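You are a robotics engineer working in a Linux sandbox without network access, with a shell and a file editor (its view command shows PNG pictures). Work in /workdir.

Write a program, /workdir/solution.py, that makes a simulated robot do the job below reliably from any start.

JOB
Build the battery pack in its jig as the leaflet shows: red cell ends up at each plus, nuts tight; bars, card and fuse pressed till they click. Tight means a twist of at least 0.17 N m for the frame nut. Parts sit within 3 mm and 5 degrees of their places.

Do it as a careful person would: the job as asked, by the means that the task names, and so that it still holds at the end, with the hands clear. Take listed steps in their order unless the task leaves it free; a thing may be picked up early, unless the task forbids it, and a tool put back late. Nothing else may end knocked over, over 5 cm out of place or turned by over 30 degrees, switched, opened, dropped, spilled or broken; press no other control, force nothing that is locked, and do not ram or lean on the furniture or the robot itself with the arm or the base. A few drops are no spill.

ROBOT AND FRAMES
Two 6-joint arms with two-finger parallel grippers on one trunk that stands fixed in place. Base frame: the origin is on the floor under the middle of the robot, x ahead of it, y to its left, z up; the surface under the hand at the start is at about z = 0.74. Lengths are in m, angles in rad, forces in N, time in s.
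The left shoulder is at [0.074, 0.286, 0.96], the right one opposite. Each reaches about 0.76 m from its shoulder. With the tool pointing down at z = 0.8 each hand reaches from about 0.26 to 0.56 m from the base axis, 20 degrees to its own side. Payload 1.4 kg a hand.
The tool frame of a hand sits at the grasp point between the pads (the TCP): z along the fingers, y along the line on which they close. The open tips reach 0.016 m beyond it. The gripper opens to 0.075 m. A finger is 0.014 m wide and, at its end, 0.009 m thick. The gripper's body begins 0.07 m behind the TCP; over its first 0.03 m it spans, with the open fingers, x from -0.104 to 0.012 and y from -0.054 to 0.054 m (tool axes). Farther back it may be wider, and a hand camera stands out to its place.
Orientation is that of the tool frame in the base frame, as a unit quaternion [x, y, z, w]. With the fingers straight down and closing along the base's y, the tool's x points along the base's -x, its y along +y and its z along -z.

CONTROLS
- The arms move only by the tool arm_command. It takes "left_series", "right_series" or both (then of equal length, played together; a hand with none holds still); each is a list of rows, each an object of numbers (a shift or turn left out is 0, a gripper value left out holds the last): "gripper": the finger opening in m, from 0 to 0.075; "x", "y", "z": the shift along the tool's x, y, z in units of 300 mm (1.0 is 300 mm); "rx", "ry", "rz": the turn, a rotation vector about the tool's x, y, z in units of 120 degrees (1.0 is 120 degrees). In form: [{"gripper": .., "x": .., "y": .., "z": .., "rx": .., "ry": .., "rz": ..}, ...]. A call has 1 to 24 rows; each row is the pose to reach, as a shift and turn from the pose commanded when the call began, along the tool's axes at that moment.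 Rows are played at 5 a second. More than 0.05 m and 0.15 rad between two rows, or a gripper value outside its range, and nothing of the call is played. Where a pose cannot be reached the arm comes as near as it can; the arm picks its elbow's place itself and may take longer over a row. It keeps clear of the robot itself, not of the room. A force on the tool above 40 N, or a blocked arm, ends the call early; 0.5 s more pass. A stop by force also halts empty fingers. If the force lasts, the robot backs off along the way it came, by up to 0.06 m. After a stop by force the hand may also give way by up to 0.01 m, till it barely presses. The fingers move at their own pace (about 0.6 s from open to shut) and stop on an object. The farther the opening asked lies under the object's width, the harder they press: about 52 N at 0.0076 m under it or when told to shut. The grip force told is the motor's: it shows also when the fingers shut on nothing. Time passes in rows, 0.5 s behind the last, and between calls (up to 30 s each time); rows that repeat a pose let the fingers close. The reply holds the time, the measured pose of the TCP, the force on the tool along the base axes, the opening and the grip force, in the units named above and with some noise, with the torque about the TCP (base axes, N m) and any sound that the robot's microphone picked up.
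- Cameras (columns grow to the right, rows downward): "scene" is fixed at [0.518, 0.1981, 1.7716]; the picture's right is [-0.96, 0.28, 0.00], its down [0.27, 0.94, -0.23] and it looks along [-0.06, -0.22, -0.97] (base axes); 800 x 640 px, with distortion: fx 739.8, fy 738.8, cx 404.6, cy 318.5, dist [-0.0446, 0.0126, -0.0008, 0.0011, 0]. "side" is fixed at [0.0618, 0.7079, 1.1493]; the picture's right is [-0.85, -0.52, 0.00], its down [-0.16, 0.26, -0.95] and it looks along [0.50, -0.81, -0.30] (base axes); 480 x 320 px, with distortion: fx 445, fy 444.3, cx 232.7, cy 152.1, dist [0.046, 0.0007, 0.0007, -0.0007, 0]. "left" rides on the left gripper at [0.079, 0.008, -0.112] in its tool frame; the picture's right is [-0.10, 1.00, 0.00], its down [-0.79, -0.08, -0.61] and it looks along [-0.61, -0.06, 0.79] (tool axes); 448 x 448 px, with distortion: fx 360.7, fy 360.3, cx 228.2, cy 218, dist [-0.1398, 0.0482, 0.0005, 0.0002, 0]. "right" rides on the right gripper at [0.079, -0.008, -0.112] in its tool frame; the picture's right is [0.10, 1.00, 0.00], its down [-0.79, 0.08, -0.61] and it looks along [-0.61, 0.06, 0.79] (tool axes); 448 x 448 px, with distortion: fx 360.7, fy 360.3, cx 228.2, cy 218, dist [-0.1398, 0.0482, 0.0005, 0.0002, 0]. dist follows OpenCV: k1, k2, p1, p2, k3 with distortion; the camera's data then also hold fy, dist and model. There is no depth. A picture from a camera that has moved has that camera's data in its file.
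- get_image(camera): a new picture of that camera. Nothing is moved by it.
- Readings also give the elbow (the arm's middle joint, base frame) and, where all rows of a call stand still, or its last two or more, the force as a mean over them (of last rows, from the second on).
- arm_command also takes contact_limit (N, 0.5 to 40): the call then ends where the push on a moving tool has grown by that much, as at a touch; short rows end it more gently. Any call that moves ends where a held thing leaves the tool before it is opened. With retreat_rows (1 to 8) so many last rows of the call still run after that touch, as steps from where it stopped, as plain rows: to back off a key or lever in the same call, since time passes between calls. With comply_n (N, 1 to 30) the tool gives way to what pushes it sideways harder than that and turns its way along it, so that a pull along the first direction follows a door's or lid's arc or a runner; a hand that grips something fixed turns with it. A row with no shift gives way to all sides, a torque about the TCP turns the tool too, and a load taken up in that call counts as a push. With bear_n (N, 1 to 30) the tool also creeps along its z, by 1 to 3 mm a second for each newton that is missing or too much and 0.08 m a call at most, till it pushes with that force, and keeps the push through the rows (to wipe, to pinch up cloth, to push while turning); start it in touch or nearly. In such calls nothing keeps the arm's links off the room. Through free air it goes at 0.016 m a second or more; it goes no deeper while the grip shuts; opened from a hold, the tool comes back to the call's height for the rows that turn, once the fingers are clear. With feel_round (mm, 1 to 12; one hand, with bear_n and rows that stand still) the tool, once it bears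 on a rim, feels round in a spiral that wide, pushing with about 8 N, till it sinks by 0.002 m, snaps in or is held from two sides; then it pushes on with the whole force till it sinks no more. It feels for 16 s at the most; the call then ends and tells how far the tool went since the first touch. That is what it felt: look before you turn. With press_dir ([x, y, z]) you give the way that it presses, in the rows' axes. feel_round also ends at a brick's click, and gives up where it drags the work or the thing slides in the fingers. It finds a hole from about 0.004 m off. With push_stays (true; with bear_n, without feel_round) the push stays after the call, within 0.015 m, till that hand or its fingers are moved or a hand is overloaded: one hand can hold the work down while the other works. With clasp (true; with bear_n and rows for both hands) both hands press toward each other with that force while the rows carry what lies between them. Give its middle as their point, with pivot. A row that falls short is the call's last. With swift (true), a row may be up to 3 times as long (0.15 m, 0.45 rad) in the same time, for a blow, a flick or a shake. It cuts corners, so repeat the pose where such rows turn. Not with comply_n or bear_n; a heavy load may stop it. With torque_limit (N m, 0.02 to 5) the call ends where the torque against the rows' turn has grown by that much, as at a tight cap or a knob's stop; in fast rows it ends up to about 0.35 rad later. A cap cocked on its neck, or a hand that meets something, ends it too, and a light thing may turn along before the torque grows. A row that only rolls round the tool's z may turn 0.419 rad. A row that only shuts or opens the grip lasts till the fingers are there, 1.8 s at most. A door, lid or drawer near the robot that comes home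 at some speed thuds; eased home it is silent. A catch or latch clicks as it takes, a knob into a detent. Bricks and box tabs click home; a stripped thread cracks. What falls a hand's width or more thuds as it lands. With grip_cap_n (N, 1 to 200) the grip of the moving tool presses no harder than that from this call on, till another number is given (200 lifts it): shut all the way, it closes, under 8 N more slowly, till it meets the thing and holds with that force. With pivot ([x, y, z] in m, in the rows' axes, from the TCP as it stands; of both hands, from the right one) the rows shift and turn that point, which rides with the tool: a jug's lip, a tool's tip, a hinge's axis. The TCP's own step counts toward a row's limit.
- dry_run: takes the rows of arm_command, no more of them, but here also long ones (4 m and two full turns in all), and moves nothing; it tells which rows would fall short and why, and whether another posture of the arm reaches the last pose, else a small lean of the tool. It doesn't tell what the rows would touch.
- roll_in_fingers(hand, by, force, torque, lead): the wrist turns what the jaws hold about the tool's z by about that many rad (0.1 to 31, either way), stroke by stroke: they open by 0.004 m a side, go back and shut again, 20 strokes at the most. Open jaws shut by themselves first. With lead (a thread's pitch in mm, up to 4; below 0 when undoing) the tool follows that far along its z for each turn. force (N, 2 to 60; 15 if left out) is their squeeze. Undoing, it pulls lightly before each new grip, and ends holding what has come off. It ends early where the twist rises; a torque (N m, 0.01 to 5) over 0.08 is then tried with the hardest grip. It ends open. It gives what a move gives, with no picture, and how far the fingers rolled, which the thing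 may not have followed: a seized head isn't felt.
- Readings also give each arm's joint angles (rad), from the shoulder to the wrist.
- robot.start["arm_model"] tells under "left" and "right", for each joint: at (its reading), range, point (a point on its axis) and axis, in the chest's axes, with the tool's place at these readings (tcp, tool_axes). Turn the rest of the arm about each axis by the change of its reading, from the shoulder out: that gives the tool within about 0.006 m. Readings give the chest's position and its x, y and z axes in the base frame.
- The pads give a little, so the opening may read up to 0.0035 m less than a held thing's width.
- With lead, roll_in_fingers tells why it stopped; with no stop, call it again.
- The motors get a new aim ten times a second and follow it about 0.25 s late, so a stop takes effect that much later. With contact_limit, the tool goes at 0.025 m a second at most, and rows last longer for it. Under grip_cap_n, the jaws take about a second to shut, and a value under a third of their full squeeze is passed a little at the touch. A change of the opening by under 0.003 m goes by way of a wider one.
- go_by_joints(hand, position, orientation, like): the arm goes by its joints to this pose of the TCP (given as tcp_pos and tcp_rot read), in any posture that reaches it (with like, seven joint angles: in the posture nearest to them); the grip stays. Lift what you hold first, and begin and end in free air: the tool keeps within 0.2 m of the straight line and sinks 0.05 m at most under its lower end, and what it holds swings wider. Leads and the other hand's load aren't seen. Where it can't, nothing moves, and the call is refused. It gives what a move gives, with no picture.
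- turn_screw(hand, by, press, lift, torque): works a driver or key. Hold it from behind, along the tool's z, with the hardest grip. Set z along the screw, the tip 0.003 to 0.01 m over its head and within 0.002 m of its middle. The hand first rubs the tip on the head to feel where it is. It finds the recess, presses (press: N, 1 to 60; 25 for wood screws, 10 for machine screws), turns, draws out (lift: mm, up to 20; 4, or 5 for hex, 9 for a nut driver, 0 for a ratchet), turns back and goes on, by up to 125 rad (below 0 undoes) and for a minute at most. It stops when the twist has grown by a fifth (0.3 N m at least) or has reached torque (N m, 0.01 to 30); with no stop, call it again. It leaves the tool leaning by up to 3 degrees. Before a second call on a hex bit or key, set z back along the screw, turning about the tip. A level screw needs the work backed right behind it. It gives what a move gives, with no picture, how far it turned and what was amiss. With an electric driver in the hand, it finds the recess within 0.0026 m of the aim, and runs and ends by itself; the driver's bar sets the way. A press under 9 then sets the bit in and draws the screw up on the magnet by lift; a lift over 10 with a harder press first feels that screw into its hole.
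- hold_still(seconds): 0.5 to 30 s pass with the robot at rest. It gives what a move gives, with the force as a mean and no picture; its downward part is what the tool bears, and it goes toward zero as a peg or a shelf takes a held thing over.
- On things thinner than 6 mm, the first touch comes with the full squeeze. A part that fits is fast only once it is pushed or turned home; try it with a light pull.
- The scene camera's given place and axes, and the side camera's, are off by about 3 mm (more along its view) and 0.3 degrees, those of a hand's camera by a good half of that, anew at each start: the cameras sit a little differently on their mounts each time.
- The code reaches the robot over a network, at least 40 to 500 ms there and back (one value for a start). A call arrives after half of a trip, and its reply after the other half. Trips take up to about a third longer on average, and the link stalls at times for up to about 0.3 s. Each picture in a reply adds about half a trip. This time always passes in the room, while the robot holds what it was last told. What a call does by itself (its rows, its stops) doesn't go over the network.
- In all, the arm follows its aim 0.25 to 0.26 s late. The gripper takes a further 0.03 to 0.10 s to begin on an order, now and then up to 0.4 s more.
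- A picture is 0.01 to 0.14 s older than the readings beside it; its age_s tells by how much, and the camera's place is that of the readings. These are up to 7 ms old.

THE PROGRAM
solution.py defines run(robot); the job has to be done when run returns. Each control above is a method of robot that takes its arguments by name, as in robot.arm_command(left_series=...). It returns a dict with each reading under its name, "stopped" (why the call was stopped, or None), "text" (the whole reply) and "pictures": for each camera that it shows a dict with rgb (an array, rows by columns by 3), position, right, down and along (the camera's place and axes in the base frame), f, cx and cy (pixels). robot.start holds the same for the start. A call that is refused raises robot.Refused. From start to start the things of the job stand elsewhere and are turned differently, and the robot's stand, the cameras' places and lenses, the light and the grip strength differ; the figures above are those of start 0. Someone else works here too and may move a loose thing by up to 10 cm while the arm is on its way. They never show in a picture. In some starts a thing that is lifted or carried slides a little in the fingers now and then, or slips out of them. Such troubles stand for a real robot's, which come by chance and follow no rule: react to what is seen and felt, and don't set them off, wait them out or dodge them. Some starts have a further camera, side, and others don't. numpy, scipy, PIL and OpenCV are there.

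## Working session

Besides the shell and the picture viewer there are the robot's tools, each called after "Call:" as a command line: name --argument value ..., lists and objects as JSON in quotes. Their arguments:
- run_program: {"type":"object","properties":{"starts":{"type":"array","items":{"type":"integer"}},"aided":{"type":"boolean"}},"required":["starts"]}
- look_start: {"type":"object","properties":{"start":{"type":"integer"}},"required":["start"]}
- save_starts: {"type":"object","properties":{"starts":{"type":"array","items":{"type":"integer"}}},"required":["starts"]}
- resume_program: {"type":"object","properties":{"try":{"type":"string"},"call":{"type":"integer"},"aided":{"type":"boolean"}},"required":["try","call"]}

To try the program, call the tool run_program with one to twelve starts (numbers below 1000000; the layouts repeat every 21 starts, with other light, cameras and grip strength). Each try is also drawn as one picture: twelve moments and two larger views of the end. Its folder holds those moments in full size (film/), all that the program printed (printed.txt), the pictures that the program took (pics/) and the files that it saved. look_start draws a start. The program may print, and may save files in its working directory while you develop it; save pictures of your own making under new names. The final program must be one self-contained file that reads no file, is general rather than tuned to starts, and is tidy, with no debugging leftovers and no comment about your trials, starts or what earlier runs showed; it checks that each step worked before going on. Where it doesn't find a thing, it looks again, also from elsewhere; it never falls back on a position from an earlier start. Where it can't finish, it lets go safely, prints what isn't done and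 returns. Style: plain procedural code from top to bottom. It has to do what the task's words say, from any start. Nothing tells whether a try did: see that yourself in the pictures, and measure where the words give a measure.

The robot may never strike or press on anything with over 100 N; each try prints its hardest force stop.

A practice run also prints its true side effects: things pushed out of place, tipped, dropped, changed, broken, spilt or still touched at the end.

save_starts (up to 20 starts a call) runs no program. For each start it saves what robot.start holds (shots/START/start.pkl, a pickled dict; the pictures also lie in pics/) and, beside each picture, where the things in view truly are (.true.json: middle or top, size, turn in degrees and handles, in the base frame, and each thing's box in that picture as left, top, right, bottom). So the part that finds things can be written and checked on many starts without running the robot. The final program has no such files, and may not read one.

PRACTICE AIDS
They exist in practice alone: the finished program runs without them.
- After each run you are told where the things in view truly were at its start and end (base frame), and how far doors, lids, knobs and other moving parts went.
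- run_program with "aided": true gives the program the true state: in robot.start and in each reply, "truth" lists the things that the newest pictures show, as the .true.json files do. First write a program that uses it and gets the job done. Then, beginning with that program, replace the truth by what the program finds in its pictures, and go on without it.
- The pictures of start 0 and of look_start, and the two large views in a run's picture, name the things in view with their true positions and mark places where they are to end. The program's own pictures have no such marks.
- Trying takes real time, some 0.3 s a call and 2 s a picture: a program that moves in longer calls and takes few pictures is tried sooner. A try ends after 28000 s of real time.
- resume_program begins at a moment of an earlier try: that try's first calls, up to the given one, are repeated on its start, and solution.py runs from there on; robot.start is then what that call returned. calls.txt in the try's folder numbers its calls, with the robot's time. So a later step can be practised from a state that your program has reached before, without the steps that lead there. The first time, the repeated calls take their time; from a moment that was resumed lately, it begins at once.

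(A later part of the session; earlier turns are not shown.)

```bash
cd /workdir && cat src/g_move.py src/h_seats.py
```

```text
# ---------------------------------------------------------------- moving

ROW_UNITS = np.repeat([300, 120 * DEG], 3)
STIFFNESS = 1000 * np.array([400, 400, 400, 20, 18, 9])  # of the joints, in N mm a rad


def call(control, **arguments):
    """Calls the robot, and keeps count of the catches that have been heard to take and not to let go."""
    reply = getattr(world.robot, control)(**arguments)
    heard = reply["text"].partition("heard:")[2].split("\n")[0]
    world.clicks += heard.count("snap") + heard.count("click") - heard.count("pop")
    return reply


def command(**arguments):
    """Moves the arms and takes in their readings."""
    reply = call("arm_command", **arguments)
    for arm in world.arms:
        note_pose(arm, read_pose(reply, arm.name))
        arm.gap = 1000 * reply[arm.name + "_finger_gap"]
        arm.force, arm.moment = np.array(reply[arm.name + "_wrist_force"]), 1000 * np.array(reply[arm.name + "_moment"])
    return reply


def rows_for(origin, readings):
    """The rows that lead through these poses; the turn may grow beyond half a circle."""
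    steps = np.array([offset(origin, reading) for reading in readings])
    for before, turn in zip(steps[:, 3:], steps[1:, 3:]):
        if length(turn - before) > np.pi:
            turn *= 1 - 2 * np.pi / length(turn)
    return [dict(zip(("x", "y", "z", "rx", "ry", "rz"), map(float, step / ROW_UNITS))) for step in steps]


def play(arm, readings, gap=None, told=None, **options):
    """Moves a hand through poses that are given as the robot reads them. A hand under load is not
    where it was last told to be."""
    origins = [arm.read if told is None else told, *readings]
    for start in range(0, len(readings), 24):
        rows = rows_for(origins[start], readings[start:start + 24])
        if gap is not None:
            rows[0]["gripper"] = float(np.clip(gap, 0, 75)) / 1000
        reply = command(**{arm.name + "_series": rows}, **options)
        if reply["stopped"] or "out of reach" in reply["text"]:
            break
    return reply


def between(start, end, step=35.0, turn=0.12):
    """Poses in a straight line after start and up to end."""
    motion = offset(start, end)
    count = int(max(length(motion[:3]) / step, length(motion[3:]) / turn)) + 1
    return [moved(start, motion * (k + 1) / count) for k in range(count)]


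def go(arm, target, step=35.0, gap=None, **options):
    """Moves a hand straight to where it truly is at the target."""
    goal = reading_for(arm, target)
    return play(arm, between(arm.read, goal, step) + [goal], gap, **options)


def has_hold(arm):
    return arm.gap > max(arm.held.width - 5, 1)


def check_hold(arm):
    if arm.held and not has_hold(arm):
        raise Trouble(f"the {arm.held.kind} slipped out of the fingers")


def check_move(arm, reply):
    check_hold(arm)
    if reply["stopped"]:
        raise Trouble(f"the {arm.name} arm was stopped: {reply['stopped']}")


def servo(arm, target, within, turn=0.012, tries=4):
    """Corrects a hand till its grasp point, or the foot of what it holds, is at the target.
    The joints stick a little, so the wrist is left alone once it is near enough."""
    point = arm.held.local[:3, 3] if arm.held else np.zeros(3)
    for _ in range(tries):
        shift = apply(target, point) - apply(where(arm), point)
        if length(shift) > 80:
            break
        if length(offset(where(arm), target)[3:]) > turn or length(shift) > 6:
            goal = reading_for(arm, target)
        elif length(shift * (1, 1, 0.6)) > within:
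            joints = joints_for(arm, arm.read)
            motions = motions_at(arm, joints)[:, :3]
            joints[:3] += np.linalg.solve(motions[:3] + np.cross(motions[3:].T, apply(arm.read, point)).T, shift)
            goal = tool_at(arm, joints)
        else:
            break
        check_move(arm, play(arm, between(arm.read, goal, 10) + [goal]))
        if length(arm.force) > 12:
            break
    if length(apply(target, point) - apply(where(arm), point)) > within + 4 or length(arm.force) > 12:
        raise Trouble(f"the {arm.name} hand is held up")


def spaced(arm, joints, step, turn):
    """Read poses along a path of joint angles, as far apart as a row may be."""
    poses = tool_at(arm, joints)
    motions = np.array([offset(a, b) for a, b in zip(poses, poses[1:])])
    rows = np.r_[0, np.cumsum(np.maximum(length(motions[:, :3]) / step, length(motions[:, 3:]) / turn))]
    shares = np.linspace(0, 1, int(rows[-1]) + 3)[1:]
    marks = rows[-1] * np.minimum(shares * 1.1, 0.5 + shares / 2)
    return tool_at(arm, np.transpose([np.interp(marks, rows, angle) for angle in joints.T]))


def park_pose(arm):
    return pointing_down((200, arm.side * 520, 980), arm.side * 50 * DEG)


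def path_depth(arm, joints, room):
    """How deep the hand and its load come into the room that other things need."""
    reads = tool_at(arm, joints)
    tools = np.array([locate_hand(arm, read)[0] for read in reads])
    points = hand_points(tools, np.full(len(tools), max(arm.gap, 30)))
    if arm.held:
        # A long load may tip in the fingers.
        load = np.array([apply(tool @ arm.held.local, arm.held.shape.edges[::3, :3]) for tool in tools])
        load[..., 2] -= 0.25 * np.maximum(length((load - tools[:, None, :3, 3])[..., :2]) - 30, 0)
        points = np.hstack([points, load])
    body = min(*body_room(reads[[0, -1]]), 180) - body_room(reads).min()
    return max((room[map_cells(points)] + table_level() - points[..., 2]).max(), body - 3)


def route(arm, target):
    """Joint angles that lead up, over everything and down to the target, by the lowest clear way."""
    start, room = where(arm), room_around()[-1]
    ends = [joints_for(arm, arm.read), joints_to_reach(arm, target)]
    drawn_in = joints_for(arm, pointing_down((330, arm.side * 300, 940)))
    shares, ways = np.linspace(0, 1, 41)[:, None], []
    for lift, pull in sorted(lattice(np.arange(0, 141, 20), (0, 0.3, 0.6, 1)), key=lambda way: way @ (1, 150)):
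        level = min(start[2, 3], target[2, 3]) + lift
        up, down = (joints_to_reach(arm, np.array([raised(end, share * max(0, level - end[2, 3])) for share in shares[::4, 0]]))
                    for end in (start, target))
        over = up[-1] + shares * (down[-1] - up[-1])
        over[:, 1:5] += pull * np.sin(np.pi * shares) * (drawn_in - over)[:, 1:5]
        up, over, down = (np.clip(part, *(arm.limits + [[0.02], [-0.02]])) for part in (up, over, down))
        ways.append((path_depth(arm, over, room), np.vstack([ends[0], up[1:-1], over, down[-2:0:-1], ends[1]])))
        if ways[-1][0] <= 0:
            break
    return min(ways, key=lambda way: way[0])[1]


def sweep(arm, joints, gap=None):
    check_move(arm, play(arm, spaced(arm, joints, *((28, 0.11) if arm.held else (40, 0.125))), gap))


def park(arm):
    if length(where(arm)[:3, 3] - park_pose(arm)[:3, 3]) > 100:
        sweep(arm, route(arm, park_pose(arm)))


def travel(arm, target, gap=None):
    """Takes a hand to a pose in free air, with the other one out of the way."""
    for other in world.arms:
        if other is not arm:
            park(other)
    for _ in range(3):
        sweep(arm, route(arm, target), gap)
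        if length(offset(where(arm), target)[:3]) < 35:
            return
    raise Trouble(f"the {arm.name} hand does not get there")


def set_fingers(arm, gap):
    return play(arm, [arm.read] * 3, gap)


def lower(arm, depth):
    """Sinks a hand slowly till it touches, or by this much. Friction in the joints can pass for a
    touch, so it tries on till the hand sinks no more."""
    floor = where(arm)[2, 3] - depth
    for attempt in range(10):
        height = where(arm)[2, 3]
        goal = reading_for(arm, raised(where(arm), floor - height))
        reply = play(arm, between(arm.read, goal, 1.3), contact_limit=7 if attempt and arm.force[2] < 1.5 else 5)
        check_hold(arm)
        if where(arm)[2, 3] < floor + 1.5 or attempt and height - where(arm)[2, 3] < 0.7 or not reply["stopped"]:
            break


def ease_off(arm):
    """Takes back the push that a hand keeps up. The load on its soft joints tells where it is told to be."""
    for _ in range(4):
        if length(arm.force) > 4:
            joints = joints_for(arm, arm.read)
            torques = np.r_[arm.force, arm.moment + np.cross(arm.read[:3, 3], arm.force)] @ motions_at(arm, joints)
            told = tool_at(arm, joints - 0.6 * torques / STIFFNESS)
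            play(arm, between(told, arm.read, 10, 0.06) + [arm.read], told=told)


def bear_down(arm, force, shifts=np.zeros((10, 3)), **options):
    """Presses straight down with this force while the hand goes through these shifts, and eases off."""
    down = [-float(part) for part in where(arm)[2, :3]]
    play(arm, [pose(shift) @ arm.read for shift in shifts], bear_n=force, press_dir=down, **options)
    ease_off(arm)
    unsettle(arm)
    loosen(first("holder"), 2 * IN_PLAY)
    check_hold(arm)

# ---------------------------------------------------------------- the leaflet

def seat(kind, base, at, depth, rest, clicks=False):
    """Where a part goes on another one, how far it sinks into it on the way, and by how much at the
    most it stands out when it has found its way in."""
    return Record(kind=kind, base=base, local=pose(at), depth=depth, rest=rest, clicks=clicks, part=None, tries=0, done=False)


def leaflet_steps():
    cells = [seat(kind, "holder", (ROW, POCKETS[i], 4.5), 13.2, 4)
             for kind, pockets in (("plus cell", (0, 1, 4, 5)), ("minus cell", (2, 3, 6, 7))) for i in pockets]
    return [seat("holder", "jig", (0, 0, 11.2), 6.8, 4.7), *cells,
            seat("frame", "holder", (ROW, 0, 61.6), 26.4, 3.5),
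            *[seat("nut", "holder", (ROW, y, 74.1), 13.9, 10) for y in POSTS],
            *[seat(kind, "holder", (ROW, y, 70.7), 3.9, 3, True)
              for kind, y in (("blue bar", -67.2), ("yellow bar", 0), ("red bar", 67.2))],
            seat("card", "holder", (-18.7, -35, 5), 12.7, 9, True),
            seat("fuse", "holder", (-18.7, 50.1, 6.5), 11.2, 9, True)]


def spot_on(base, local, depth=0, rest=0, lean=0):
    """A place for a part. One that is held leaning there is let go a little short of it."""
    held = local @ pose((0, 0, 3), (0, lean, 0)) @ pose((0, 0, -3))
    return Record(base=base, local=local, depth=depth, rest=rest, held=held, short=4 * bool(lean))


def pose_of(spot):
    return where(spot.base) @ spot.local
```

```bash
cd /workdir && cat src/f_plan.py
```

```text
# ---------------------------------------------------------------- grasps

PAD = 9
PADS = (0, 0, PAD)
HOVER = 40
SLACK = 3
CHEST_FRONT, CHEST_TOP = 164, 872
BAR_GRIPS = [(0, 16, (0, -8, 8), (15, 12, 17.5)), (1, 40, (0, -3.5, 3.5), (15, 11, 5))]
CELL_GRIP = (0, 18, (0, -2, 2), (57, 50, 33, 12))
# For each kind: the axis that the fingers close along, the width there, and where the pads
# may lie along the other level axis and along z, the best first. Thin parts are held poorly by their faces.
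GRIPS = {
    "holder": [(0, 56.5, (0, -15, 15, -30, 30, -50, 50), (11, 14))],
    "frame": [(0, 30.5, (0, -20, 20, -45, 45, -70, 70, -100, 100), (9, 11.5))],
    "plus cell": [CELL_GRIP],
    "minus cell": [CELL_GRIP],
    "nut": [(0, 23, (0,), (11, 13, 4.5))],
    "blue bar": BAR_GRIPS,
    "yellow bar": [(0, 16, (0, -12, 12, -28, 28), (15, 12, 17.5))],
    "red bar": BAR_GRIPS,
    "card": [(1, 60.6, (0, -3, 3, -6, 6, -7, 7), (30, 34, 24)), (0, 6.5, (0,), (34, 37))],
    "fuse": [(1, 28.4, (0, -3, 3, -5.2, 5.2, -7.6, 7.6, -9.3, 9.3), (22, 26)), (0, 8.7, (0,), (26, 29))],
}


@cache
def symmetries(kind):
    """The turns about a part's z that leave it the same."""
    count = 24 if is_round(kind) else 2 if kind.endswith(("bar", "fuse")) else 1
    return np.array([pose(turn=(0, 0, 2 * np.pi * k / count)) for k in range(count)])


def hand_skin():
    """Points over a hand that grips nothing, and opens by SLACK a side: x, y, z, the way they
    move as it opens, and how much room they need (0 to 2)."""
    rows = []
    fingers = [(lattice(x, (-0.5 * side, (thick + SLACK) * side), z), side, piece // 2)
               for side in BOTH for piece, (x, thick, z) in enumerate(FINGER_BLOCKS)]
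    for block, side, need in fingers + [(block, 0, 2) for block in BODY]:
        sizes = [length(block[-1] - block[-1 - step]) for step in (4, 2, 1)]
        shares = lattice(*[np.linspace(0, 1, int(size / (6.5, 11, 18)[need]) + 2) for size in sizes])
        shares = shares[((shares == 0) | (shares == 1)).any(1)]
        points = np.where(lattice((0, 1), (0, 1), (0, 1)), shares[:, None], 1 - shares[:, None]).prod(2) @ block
        rows += [(*point, side, need) for point in points]
    return np.array(rows, np.float32)


SKIN = hand_skin()
PAD_FACE = lattice(evenly(-7, 7, 1), [0], evenly(2, TIP, 1))
# The corners of a hand that come nearest to the table.
OUTPOSTS = np.float32([(-7, 0, TIP), (7, 0, TIP), (-31, 0, 5), (-49, 0, -11), (-104, 0, -46.5), (88, 0, -104), (102, 0, -123)])


def hand_points(tools, widths):
    tools = np.float32(tools)
    opening = np.float32(widths)[:, None] / 2 * tools[:, :3, 1]
    return SKIN[:, :3] @ tools[:, :3, :3].transpose(0, 2, 1) + tools[:, None, :3, 3] + opening[:, None] * SKIN[:, 3, None]


@cache
def grips_of(kind):
    """All the poses of a hand on a part, with their widths and how poorly they hold."""
    rows = []
    for rank, (axis, width, alongs, heights) in enumerate(GRIPS[kind]):
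        for sign in BOTH if len(symmetries(kind)) == 1 else (1,):
            closing = sign * np.eye(3)[axis]
            upright = pose_of_axes([np.cross(closing, (0, 0, -1)), closing, (0, 0, -1)], 0)
            for angle, along, height in lattice(np.arange(0, 360, 5) * DEG, alongs, heights):
                pads = pose(along * np.eye(3)[1 - axis] + (0, 0, height), closing * angle) @ upright
                cost = (40 if width < 10 else 2 * rank) + 3 * abs(along) / max(max(alongs), 10) + abs(height - heights[0]) / 8
                rows.append((pads @ pose((0, 0, -PAD)), width, cost))
    tools, widths, costs = map(np.array, zip(*rows))
    solids = shape_of(kind).solids
    body = hand_points(tools, widths)[:, SKIN[:, 3] == 0].reshape(-1, 3)
    free = ~np.any([is_inside(solid, body, 8).reshape(len(tools), -1).any(1) for solid in solids], 0)
    touch = np.array([is_inside(solids[0], apply(tool, PAD_FACE), 0).mean() for tool in tools])
    free &= touch > [0.22 * touch[widths == width].max() for width in widths]
    return Record(tools=tools[free], widths=widths[free], costs=np.float32(costs[free]))


def room_around(*left_out):
    """Height maps of everything but these parts, each with a wider margin than the one before."""
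    things = [thing for thing in known(*left_out) if thing.parent.kind != "arm"]
    heights = np.maximum(height_map(things), world.strangers)
    heights[:world.top.any(1).argmax() - 4] -= 50
    return np.array([cv2.dilate(heights, cv2.getStructuringElement(cv2.MORPH_ELLIPSE, (2 * cells + 1,) * 2)) + above
                     for cells, above in ((0, 0.8), (1, 0.8), (2, 1.5), (4, 6), (8, 14))])


def crowding(tools, widths, room):
    """A cost for how near the hand comes to things at each pose; infinite where it would touch them."""
    costs, need = np.zeros(len(tools)), np.int32(SKIN[:, 4])
    for start in range(0, len(tools), 100):
        batch = slice(start, start + 100)
        points = hand_points(tools[batch], widths[batch])
        rows, columns = map_cells(points)
        cells = np.ravel_multi_index((need, rows, columns), room.shape)
        for level, cost in ((2, 0.7), (1, 4), (0, np.inf)):
            costs[batch][(room[level:].ravel()[cells] > points[..., 2] - float(table_level())).any(1)] = cost
    return costs


def body_room(reads):
    """How far ahead of the robot's base axis the hand stays, where it is lower than the chest's top."""
    corners = np.c_[np.vstack(BODY), np.ones(8 * len(BODY))].T
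    return (reads[..., 0, :] @ corners + 3 * np.maximum(reads[..., 2, :] @ corners - CHEST_TOP, 0)).min(-1)


def strain(arm, tools, caution=1.0):
    """A cost for how near its limits and the robot's chest the arm is at each pose; infinite beyond them."""
    joints = joints_to_reach(arm, tools)
    slack = np.minimum(joints - arm.limits[0], arm.limits[1] - joints).min(-1)
    elbow = arm.bends[2] + arm.signs[2] * (joints[..., 2] - arm.at[2])
    room = body_room(tool_at(arm, joints)) - CHEST_FRONT
    cost = 4 * np.exp(-slack / 0.15) + 3 * np.exp((0.42 - elbow) / 0.22) + np.maximum(20 - room, 0) / 3
    return np.where((slack > 0.07 * caution - 0.045) & (elbow > 0.17 + 0.25 * caution) & (room > 10 * caution - 4), cost, np.inf)


def effort(arm, tools, lift):
    """The strain at each pose and above it, with a cost for being like one at which a step went wrong."""
    costs = np.maximum(strain(arm, tools), strain(arm, raised(tools, lift)))
    for failed in arm.failures:
        near = length(tools[:, :2, 3] - failed[:2, 3]) < 25
        costs += 5 * (near & ((tools[:, :3, :3] * failed[:3, :3]).sum((1, 2)) > 2.97))
    return costs


# ---------------------------------------------------------------- planning a part's way

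# What it costs to take a part anew, to put it in leaning, and to go on from a stand in the rack.
REGRASP, LEANING, STANDING = 7, 7, 22
# How a thin part may lean as it goes into a slot, which leaves the hand more room.
LEANS = {"card": (0, -0.23, 0.23), "fuse": (0, -0.28, 0.28)}
STROKE_STEP = 0.14


def station(thing, place, room, lift=HOVER):
    """A place of a part, with the cost of each way to hold it there (by arm, equal turn and grip)."""
    tools = (place @ symmetries(thing.kind))[:, None] @ thing.grips.tools
    pitch = np.arctan2(-tools[..., 2, 0], -tools[..., 2, 2])
    use = (np.abs(tools[..., 2, 1]) < 0.3) & (pitch > -42 * DEG) & (pitch < 72 * DEG)
    corners = OUTPOSTS @ tools[use][:, :3, :3].transpose(0, 2, 1) + tools[use][:, None, :3, 3]
    use[use] = (room[0][map_cells(corners)] < corners[..., 2] - table_level()).all(1)
    costs = np.full((len(world.arms), *use.shape), np.inf, np.float32)
    for row, arm in zip(costs, world.arms):
        row[use] = effort(arm, tools[use], lift)
    return Record(place=place, costs=costs + np.float32((pitch / DEG - 10) / 30) ** 2, checked=False, toll=np.inf)


def station_at(thing, spot, room, toll=np.inf):
    """The station of a spot; a way may end there at this toll."""
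    stop = station(thing, raised(where(spot.base) @ spot.held, spot.short), room, spot.depth + 20 if spot.depth else HOVER)
    stop.spot, stop.toll = spot, toll
    return stop


def check_room(thing, stop, room):
    """Adds to a station's costs how near the hand comes to other things."""
    turns, grips = np.nonzero(np.isfinite(stop.costs).any(0))
    tools = stop.place @ symmetries(thing.kind)[turns] @ thing.grips.tools[grips]
    stop.costs[:, turns, grips] += crowding(tools, thing.grips.widths[grips], room)
    stop.checked = True
    return stop


def is_as_usual(thing):
    """Tells if a part stands upright or lies in its usual way."""
    usual = resting(thing.shape, RESTS[thing.kind][0])[2, :3]
    return where(thing)[2, 2] > 0.8 or (where(thing) @ symmetries(thing.kind))[:, 2, :3].dot(usual).max() > 0.8


def free_spots(thing, turn, room):
    """The spots on the table where a part that is turned so may be put down for a new grasp."""
    spots = []
    taken = (room[3] > 7) | (cv2.erode(world.top, np.ones((15, 15), np.uint8)) == 0)
    rest = resting(thing.shape, turn)
    corners = apply(rest, np.vstack(thing.shape.corners))
    sole = lattice(*[evenly(low - 6, high + 6, 6) for low, high in zip(corners.min(0)[:2], corners.max(0)[:2])], [0])
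    centres = lattice(np.arange(260, 620, 20), np.arange(-400, 401, 20), [table_level()])
    for yaw in np.arange(0, 2 * np.pi / (len(symmetries(thing.kind)) if rest[2, 2] > 0.9 else 1) - 0.01, 15 * DEG):
        spin = pose(turn=(0, 0, yaw))
        free = centres[~taken[map_cells(centres[:, None] + apply(spin, sole))].any(1)]
        while len(free):
            spots.append(spot_on(world.table, np.linalg.inv(where(world.table)) @ pose(free[0]) @ spin @ rest))
            free = free[length(free - free[0]) > (50 if is_round(thing.kind) and rest[2, 2] > 0.9 else 70)]
    return spots


def stands_for(thing):
    """The spots in the card's slot of its rack, where a thin part stands upright for a new grasp."""
    if thing.kind not in LEANS:
        return []
    depth = {"card": 12.6, "fuse": 11.2}[thing.kind]
    return [spot_on(first("card rack"), pose((-25, 0, 16.9 - depth), (0, 0, yaw)), depth, 9.5, lean)
            for yaw in (0, np.pi)[:3 - len(symmetries(thing.kind))] for lean in LEANS[thing.kind]]


def best_way(thing, start, stops):
    """The cheapest way from station to station: its cost and its legs as (to, arm, grip)."""
    costs, tolls = np.array([stop.costs.min(1) for stop in stops]), np.float32([stop.toll for stop in stops])
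    onward, holding = tolls, []
    for _ in range(4 if np.isinf(tolls).any() else 1):
        table = costs + onward[:, None, None]
        holding.append((table.min(0) + thing.grips.costs, table.argmin(0)))
        onward = np.where(np.isinf(tolls), (costs + holding[-1][0]).min((1, 2)) + REGRASP, tolls)
    legs, total = [], (start.costs.min(1) + holding[-1][0]).min()
    while np.isinf(start.toll) and np.isfinite(total):
        value, following = holding.pop()
        arm, grip = np.unravel_index((start.costs.min(1) + value).argmin(), value.shape)
        start = stops[following[arm, grip]]
        legs.append((start, arm, grip))
    return total, legs


def turned(spot, turn):
    return Record(**vars(spot) | {"local": spot.local @ turn, "held": spot.held @ turn})


def plan(thing, seat, by_table):
    """The first leg of a part's best way to its seat, or None."""
    thing.grips, room = grips_of(thing.kind), room_around(thing)
    start = check_room(thing, station(thing, where(thing), room), room)
    stops = [station_at(thing, spot_on(first(seat.base), seat.local, seat.depth, seat.depth - 1.3 if lean else seat.rest, lean),
                        room, LEANING * bool(lean)) for lean in LEANS.get(thing.kind, [0])]
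    if by_table:
        turns = RESTS[thing.kind][:1 if is_as_usual(thing) else 2]
        stops += [station_at(thing, spot, room) for turn in turns for spot in free_spots(thing, turn, room)]
        stops += [station_at(thing, spot, room, STANDING) for spot in stands_for(thing) if where(thing)[2, 2] < 0.8]
    cost, legs = best_way(thing, start, stops)
    while [check_room(thing, stop, room) for stop, _, _ in legs if not stop.checked]:
        cost, legs = best_way(thing, start, stops)
    if not legs:
        return None
    stop, arm, grip = legs[0]
    begin, end = (symmetries(thing.kind)[there.costs[arm, :, grip].argmin()] for there in (start, stop))
    return Record(cost=cost, thing=thing, arm=world.arms[arm], grip=begin @ thing.grips.tools[grip],
                  width=thing.grips.widths[grip], roll=0, spot=turned(stop.spot, end @ begin.T), legs=legs)


def choose_leg(things, seat):
    """The best next move toward a seat of any of these parts; the wider searches are made only where needed."""
    legs = []
    for by_table, enough in ((False, 11), (True, np.inf)):
        legs += filter(None, (plan(thing, seat, by_table) for thing in things))
        if any(leg.cost < enough for leg in legs):
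            return min(legs, key=lambda leg: leg.cost)
    return None


def plan_fetch(thing):
    """A grasp with the hand rolled outward, for a part that is too far off for a square one; or None."""
    room, grips = room_around(thing), grips_of(thing.kind)
    for roll in 0.12, 0.22, 0.32:
        rolled = [pose(PADS, (sign * roll, 0, 0)) @ pose((0, 0, -PAD)) for sign in BOTH]
        ways = np.array([equal @ grips.tools @ turn for equal in symmetries(thing.kind) for turn in rolled]).reshape(-1, 4, 4)
        tools, widths = where(thing) @ ways, np.resize(grips.widths, len(ways)) + 10 * roll
        costs = np.array([effort(arm, tools, HOVER) for arm in world.arms]) + np.resize(grips.costs, len(ways))
        costs[:, tools[:, 2, 2] > -0.5] = np.inf
        usable = np.isfinite(costs).any(0)
        costs[:, usable] += crowding(tools[usable], widths[usable], room)
        arm, way = np.unravel_index(costs.argmin(), costs.shape)
        if np.isfinite(costs[arm, way]):
            return Record(thing=thing, arm=world.arms[arm], grip=ways[way], width=widths[way], roll=roll, spot=None)
    return None


def spare_spot(arm):
    """Where a hand can put down what it holds: in one of its ways of resting, or else just as it is held."""
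    thing, room = arm.held, room_around()
    as_held = [offset(np.eye(4), pointing_down((0, 0, 0), 0, pitch) @ thing.local)[3:] / DEG for pitch in (0, 0.4, 0.8)]
    for turns in RESTS[thing.kind], as_held:
        spots = stands_for(thing) + [spot for turn in turns for spot in free_spots(thing, turn, room)]
        spots = [turned(spot, equal) for spot in spots for equal in symmetries(thing.kind)]
        places = np.array([raised(where(spot.base) @ spot.held, spot.short) for spot in spots])
        tools = places @ np.linalg.inv(thing.local)
        costs = effort(arm, tools, HOVER) + length(tools[:, :3, 3] - where(arm)[:3, 3]) / 200 + 3 * (tools - places)[:, 2, 2]
        costs += np.maximum(MAP_X[world.top.any(1).argmax()] + 100 - places[:, 0, 3], 0) / 10
        for index in np.argsort(costs)[:min(np.isfinite(costs).sum(), 300)]:
            if np.isfinite(crowding(tools[[index]], [thing.width], room)[0]):
                return spots[index]
    raise Trouble(f"there is no room to put the {thing.kind} down")


def ways_onto(thing, room):
    """Poses of a shut hand with its tips on top of a part, and their costs for each arm."""
    body = apply(where(thing), thing.shape.corners[0])
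    top = np.r_[body[body[:, 2] > body[:, 2].max() - 3].mean(0)[:2], body[:, 2].max()]
    angles = lattice(np.arange(-180, 180, 10), np.arange(-20, 65, 10))
    tools = np.array([pointing_down(top, yaw, pitch) @ pose((-7 * np.sign(pitch), 0, -TIP)) for yaw, pitch in angles * DEG])
    near = crowding(raised(tools, 1), np.zeros(len(tools)), room) + (angles[:, 1] / 15) ** 2
    return tools, np.array([near + effort(arm, tools, HOVER) for arm in world.arms])


def plan_press(thing):
    """The arm that presses on a part, and its pose on it: a little short, since the tips slide ahead under load."""
    tools, costs = ways_onto(thing, room_around(thing))
    arm, way = np.unravel_index(costs.argmin(), costs.shape)
    if np.isinf(costs[arm, way]):
        raise Trouble(f"the {thing.kind} cannot be pressed")
    return world.arms[arm], np.linalg.inv(where(thing)) @ pose((-3.5, 0, 0)) @ tools[way]


def round_nut(nut, yaws):
    """The poses of a hand that has a nut between its pads, at these yaws."""
    return np.array([pointing_down(where(nut)[:3, 3] + (0, 0, 11 + PAD), yaw) for yaw in yaws])


def plan_strokes(nut):
    """The arm that can turn a nut farthest in one stroke, and the yaws along that stroke."""
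    yaws = np.arange(0, -10, -STROKE_STEP)
    tools = round_nut(nut, yaws)
    costs = np.array([strain(arm, tools) for arm in world.arms])
    for count in (23, 19, 15, 11, 7):
        worst = np.lib.stride_tricks.sliding_window_view(costs, count, 1).max(-1)
        arm, begin = np.unravel_index(worst.argmin(), worst.shape)
        if worst[arm, begin] < 2.5 + 25 / count:
            return world.arms[arm], yaws[begin:][:count]
    raise Trouble("the nut cannot be turned")


def shifts_to_grip(thing, room):
    """The straight shifts on the table that bring a part nearer to a place where it can be gripped, the best first."""
    place, points = where(thing), thing.shape.edges[::4, :3]
    sole = apply(place, points - 3 * np.sign(points - thing.shape.middle))
    across = np.arange(-340, 341, 20)
    shifts = lattice(np.arange(-160, 81, 20), across, [0])
    ends = map_cells(sole + shifts[:, None])
    free = ((room[2][ends] < 3) & (cv2.erode(world.top, np.ones((21, 21), np.uint8))[ends] > 0)).all(1)
    costs = np.full(len(shifts), 1e3, np.float32)
    for k in np.flatnonzero(free):
        grip = check_room(thing, station(thing, pose(shifts[k]) @ place, room), room).costs.min()
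        costs[k] = min(grip + max(sole[:, 0].mean() + shifts[k, 0] - 480, 0) / 15, 1e3)
    for _ in range(40):
        onward = cv2.erode(costs.reshape(-1, len(across)), cv2.getStructuringElement(cv2.MORPH_CROSS, (3, 3)))
        costs[free] = np.minimum(costs, onward.ravel() + 2)[free]
    costs += length(shifts) / 60
    ways = [k for k in np.argsort(costs) if costs[k] < 1e3 and 15 < length(shifts[k]) < 130
            and room[0][map_cells(sole + np.linspace(0.15, 1, 20)[:, None, None] * shifts[k])].max() < 3]
    return [shifts[k] for k in ways if costs[k] < costs[ways[0]] + 5]


def shifts_to_topple(thing):
    """The shifts of its top that tip a long part from its side onto its underside, or from its head onto a side."""
    across, _, up = (where(thing)[:3, :3].T * (1, 1, 0))
    return [-15 * up * length(up)] if length(up) > 0.5 else [15 * across, -15 * across]


def ways_behind(thing, shift, room):
    """Poses of a shut hand that stands with its side square behind a low part, and their costs for each arm."""
    way, middle = shift / length(shift), apply(where(thing), thing.shape.middle)
    squarest = max(np.vstack([where(thing)[:3, :3].T, -where(thing)[:3, :3].T]) * (1, 1, 0), key=way.dot)
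    askew, way = squarest @ way < 0.94, squarest / length(squarest)
    back = middle + way * (((apply(where(thing), np.vstack(thing.shape.corners)) - middle) @ way).min() - 15)
    tools, near = [], []
    for side, pitch, aside in lattice(BOTH, np.arange(-20, 65, 10) * DEG, (0, -3, 3, -6, 6, -9, 9)):
        above_tip = (middle[2] - table_level() - 3 - 7 * abs(np.sin(pitch))) / np.cos(pitch)
        tools.append(pointing_down(back + aside * np.cross(way, (0, 0, 1)), np.arctan2(way[1], way[0]) + side * np.pi / 2, pitch)
                     @ pose((0, 0, above_tip - TIP)))
        near.append((pitch / (25 * DEG)) ** 2 + abs(aside) / 2)
    tools = np.array(tools)
    near += crowding(tools, np.zeros(len(tools)), room) + (np.inf if askew else 0)
    return tools, np.array([near + effort(arm, tools, HOVER) for arm in world.arms])


def plan_drag(thing):
    """How a part is slid or tipped over: pushed from behind if there is room, else pressed from above. Or None."""
    room = room_around(thing)
    if height_map([thing]).max() > 45:
        return None
    onto = ways_onto(thing, room)
    toppled = where(thing)[2, 2] < 0.85 and thing.kind.endswith(("bar", "frame"))
    shifts = shifts_to_topple(thing) if toppled else shifts_to_grip(thing, room)[:12]
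    for pressed, shift in product((True,) if toppled else (False, True), shifts):
        tools, costs = onto if pressed else ways_behind(thing, shift, room)
        usable = np.isfinite(costs).any(0)
        if usable.any():
            tools = tools[usable]
            near = [crowding(pose(share * shift) @ tools, np.zeros(len(tools)), room) for share in np.linspace(0.1, 1, 7)]
            total = costs[:, usable] + np.max(near, 0) + [strain(arm, pose(shift) @ tools) for arm in world.arms]
            arm, way = np.unravel_index(total.argmin(), total.shape)
            if np.isfinite(total[arm, way]):
                return Record(arm=world.arms[arm], tool=np.linalg.inv(where(thing)) @ tools[way], pressed=pressed,
                              shift=shift * (1 + 8 / length(shift)))
    return None
```

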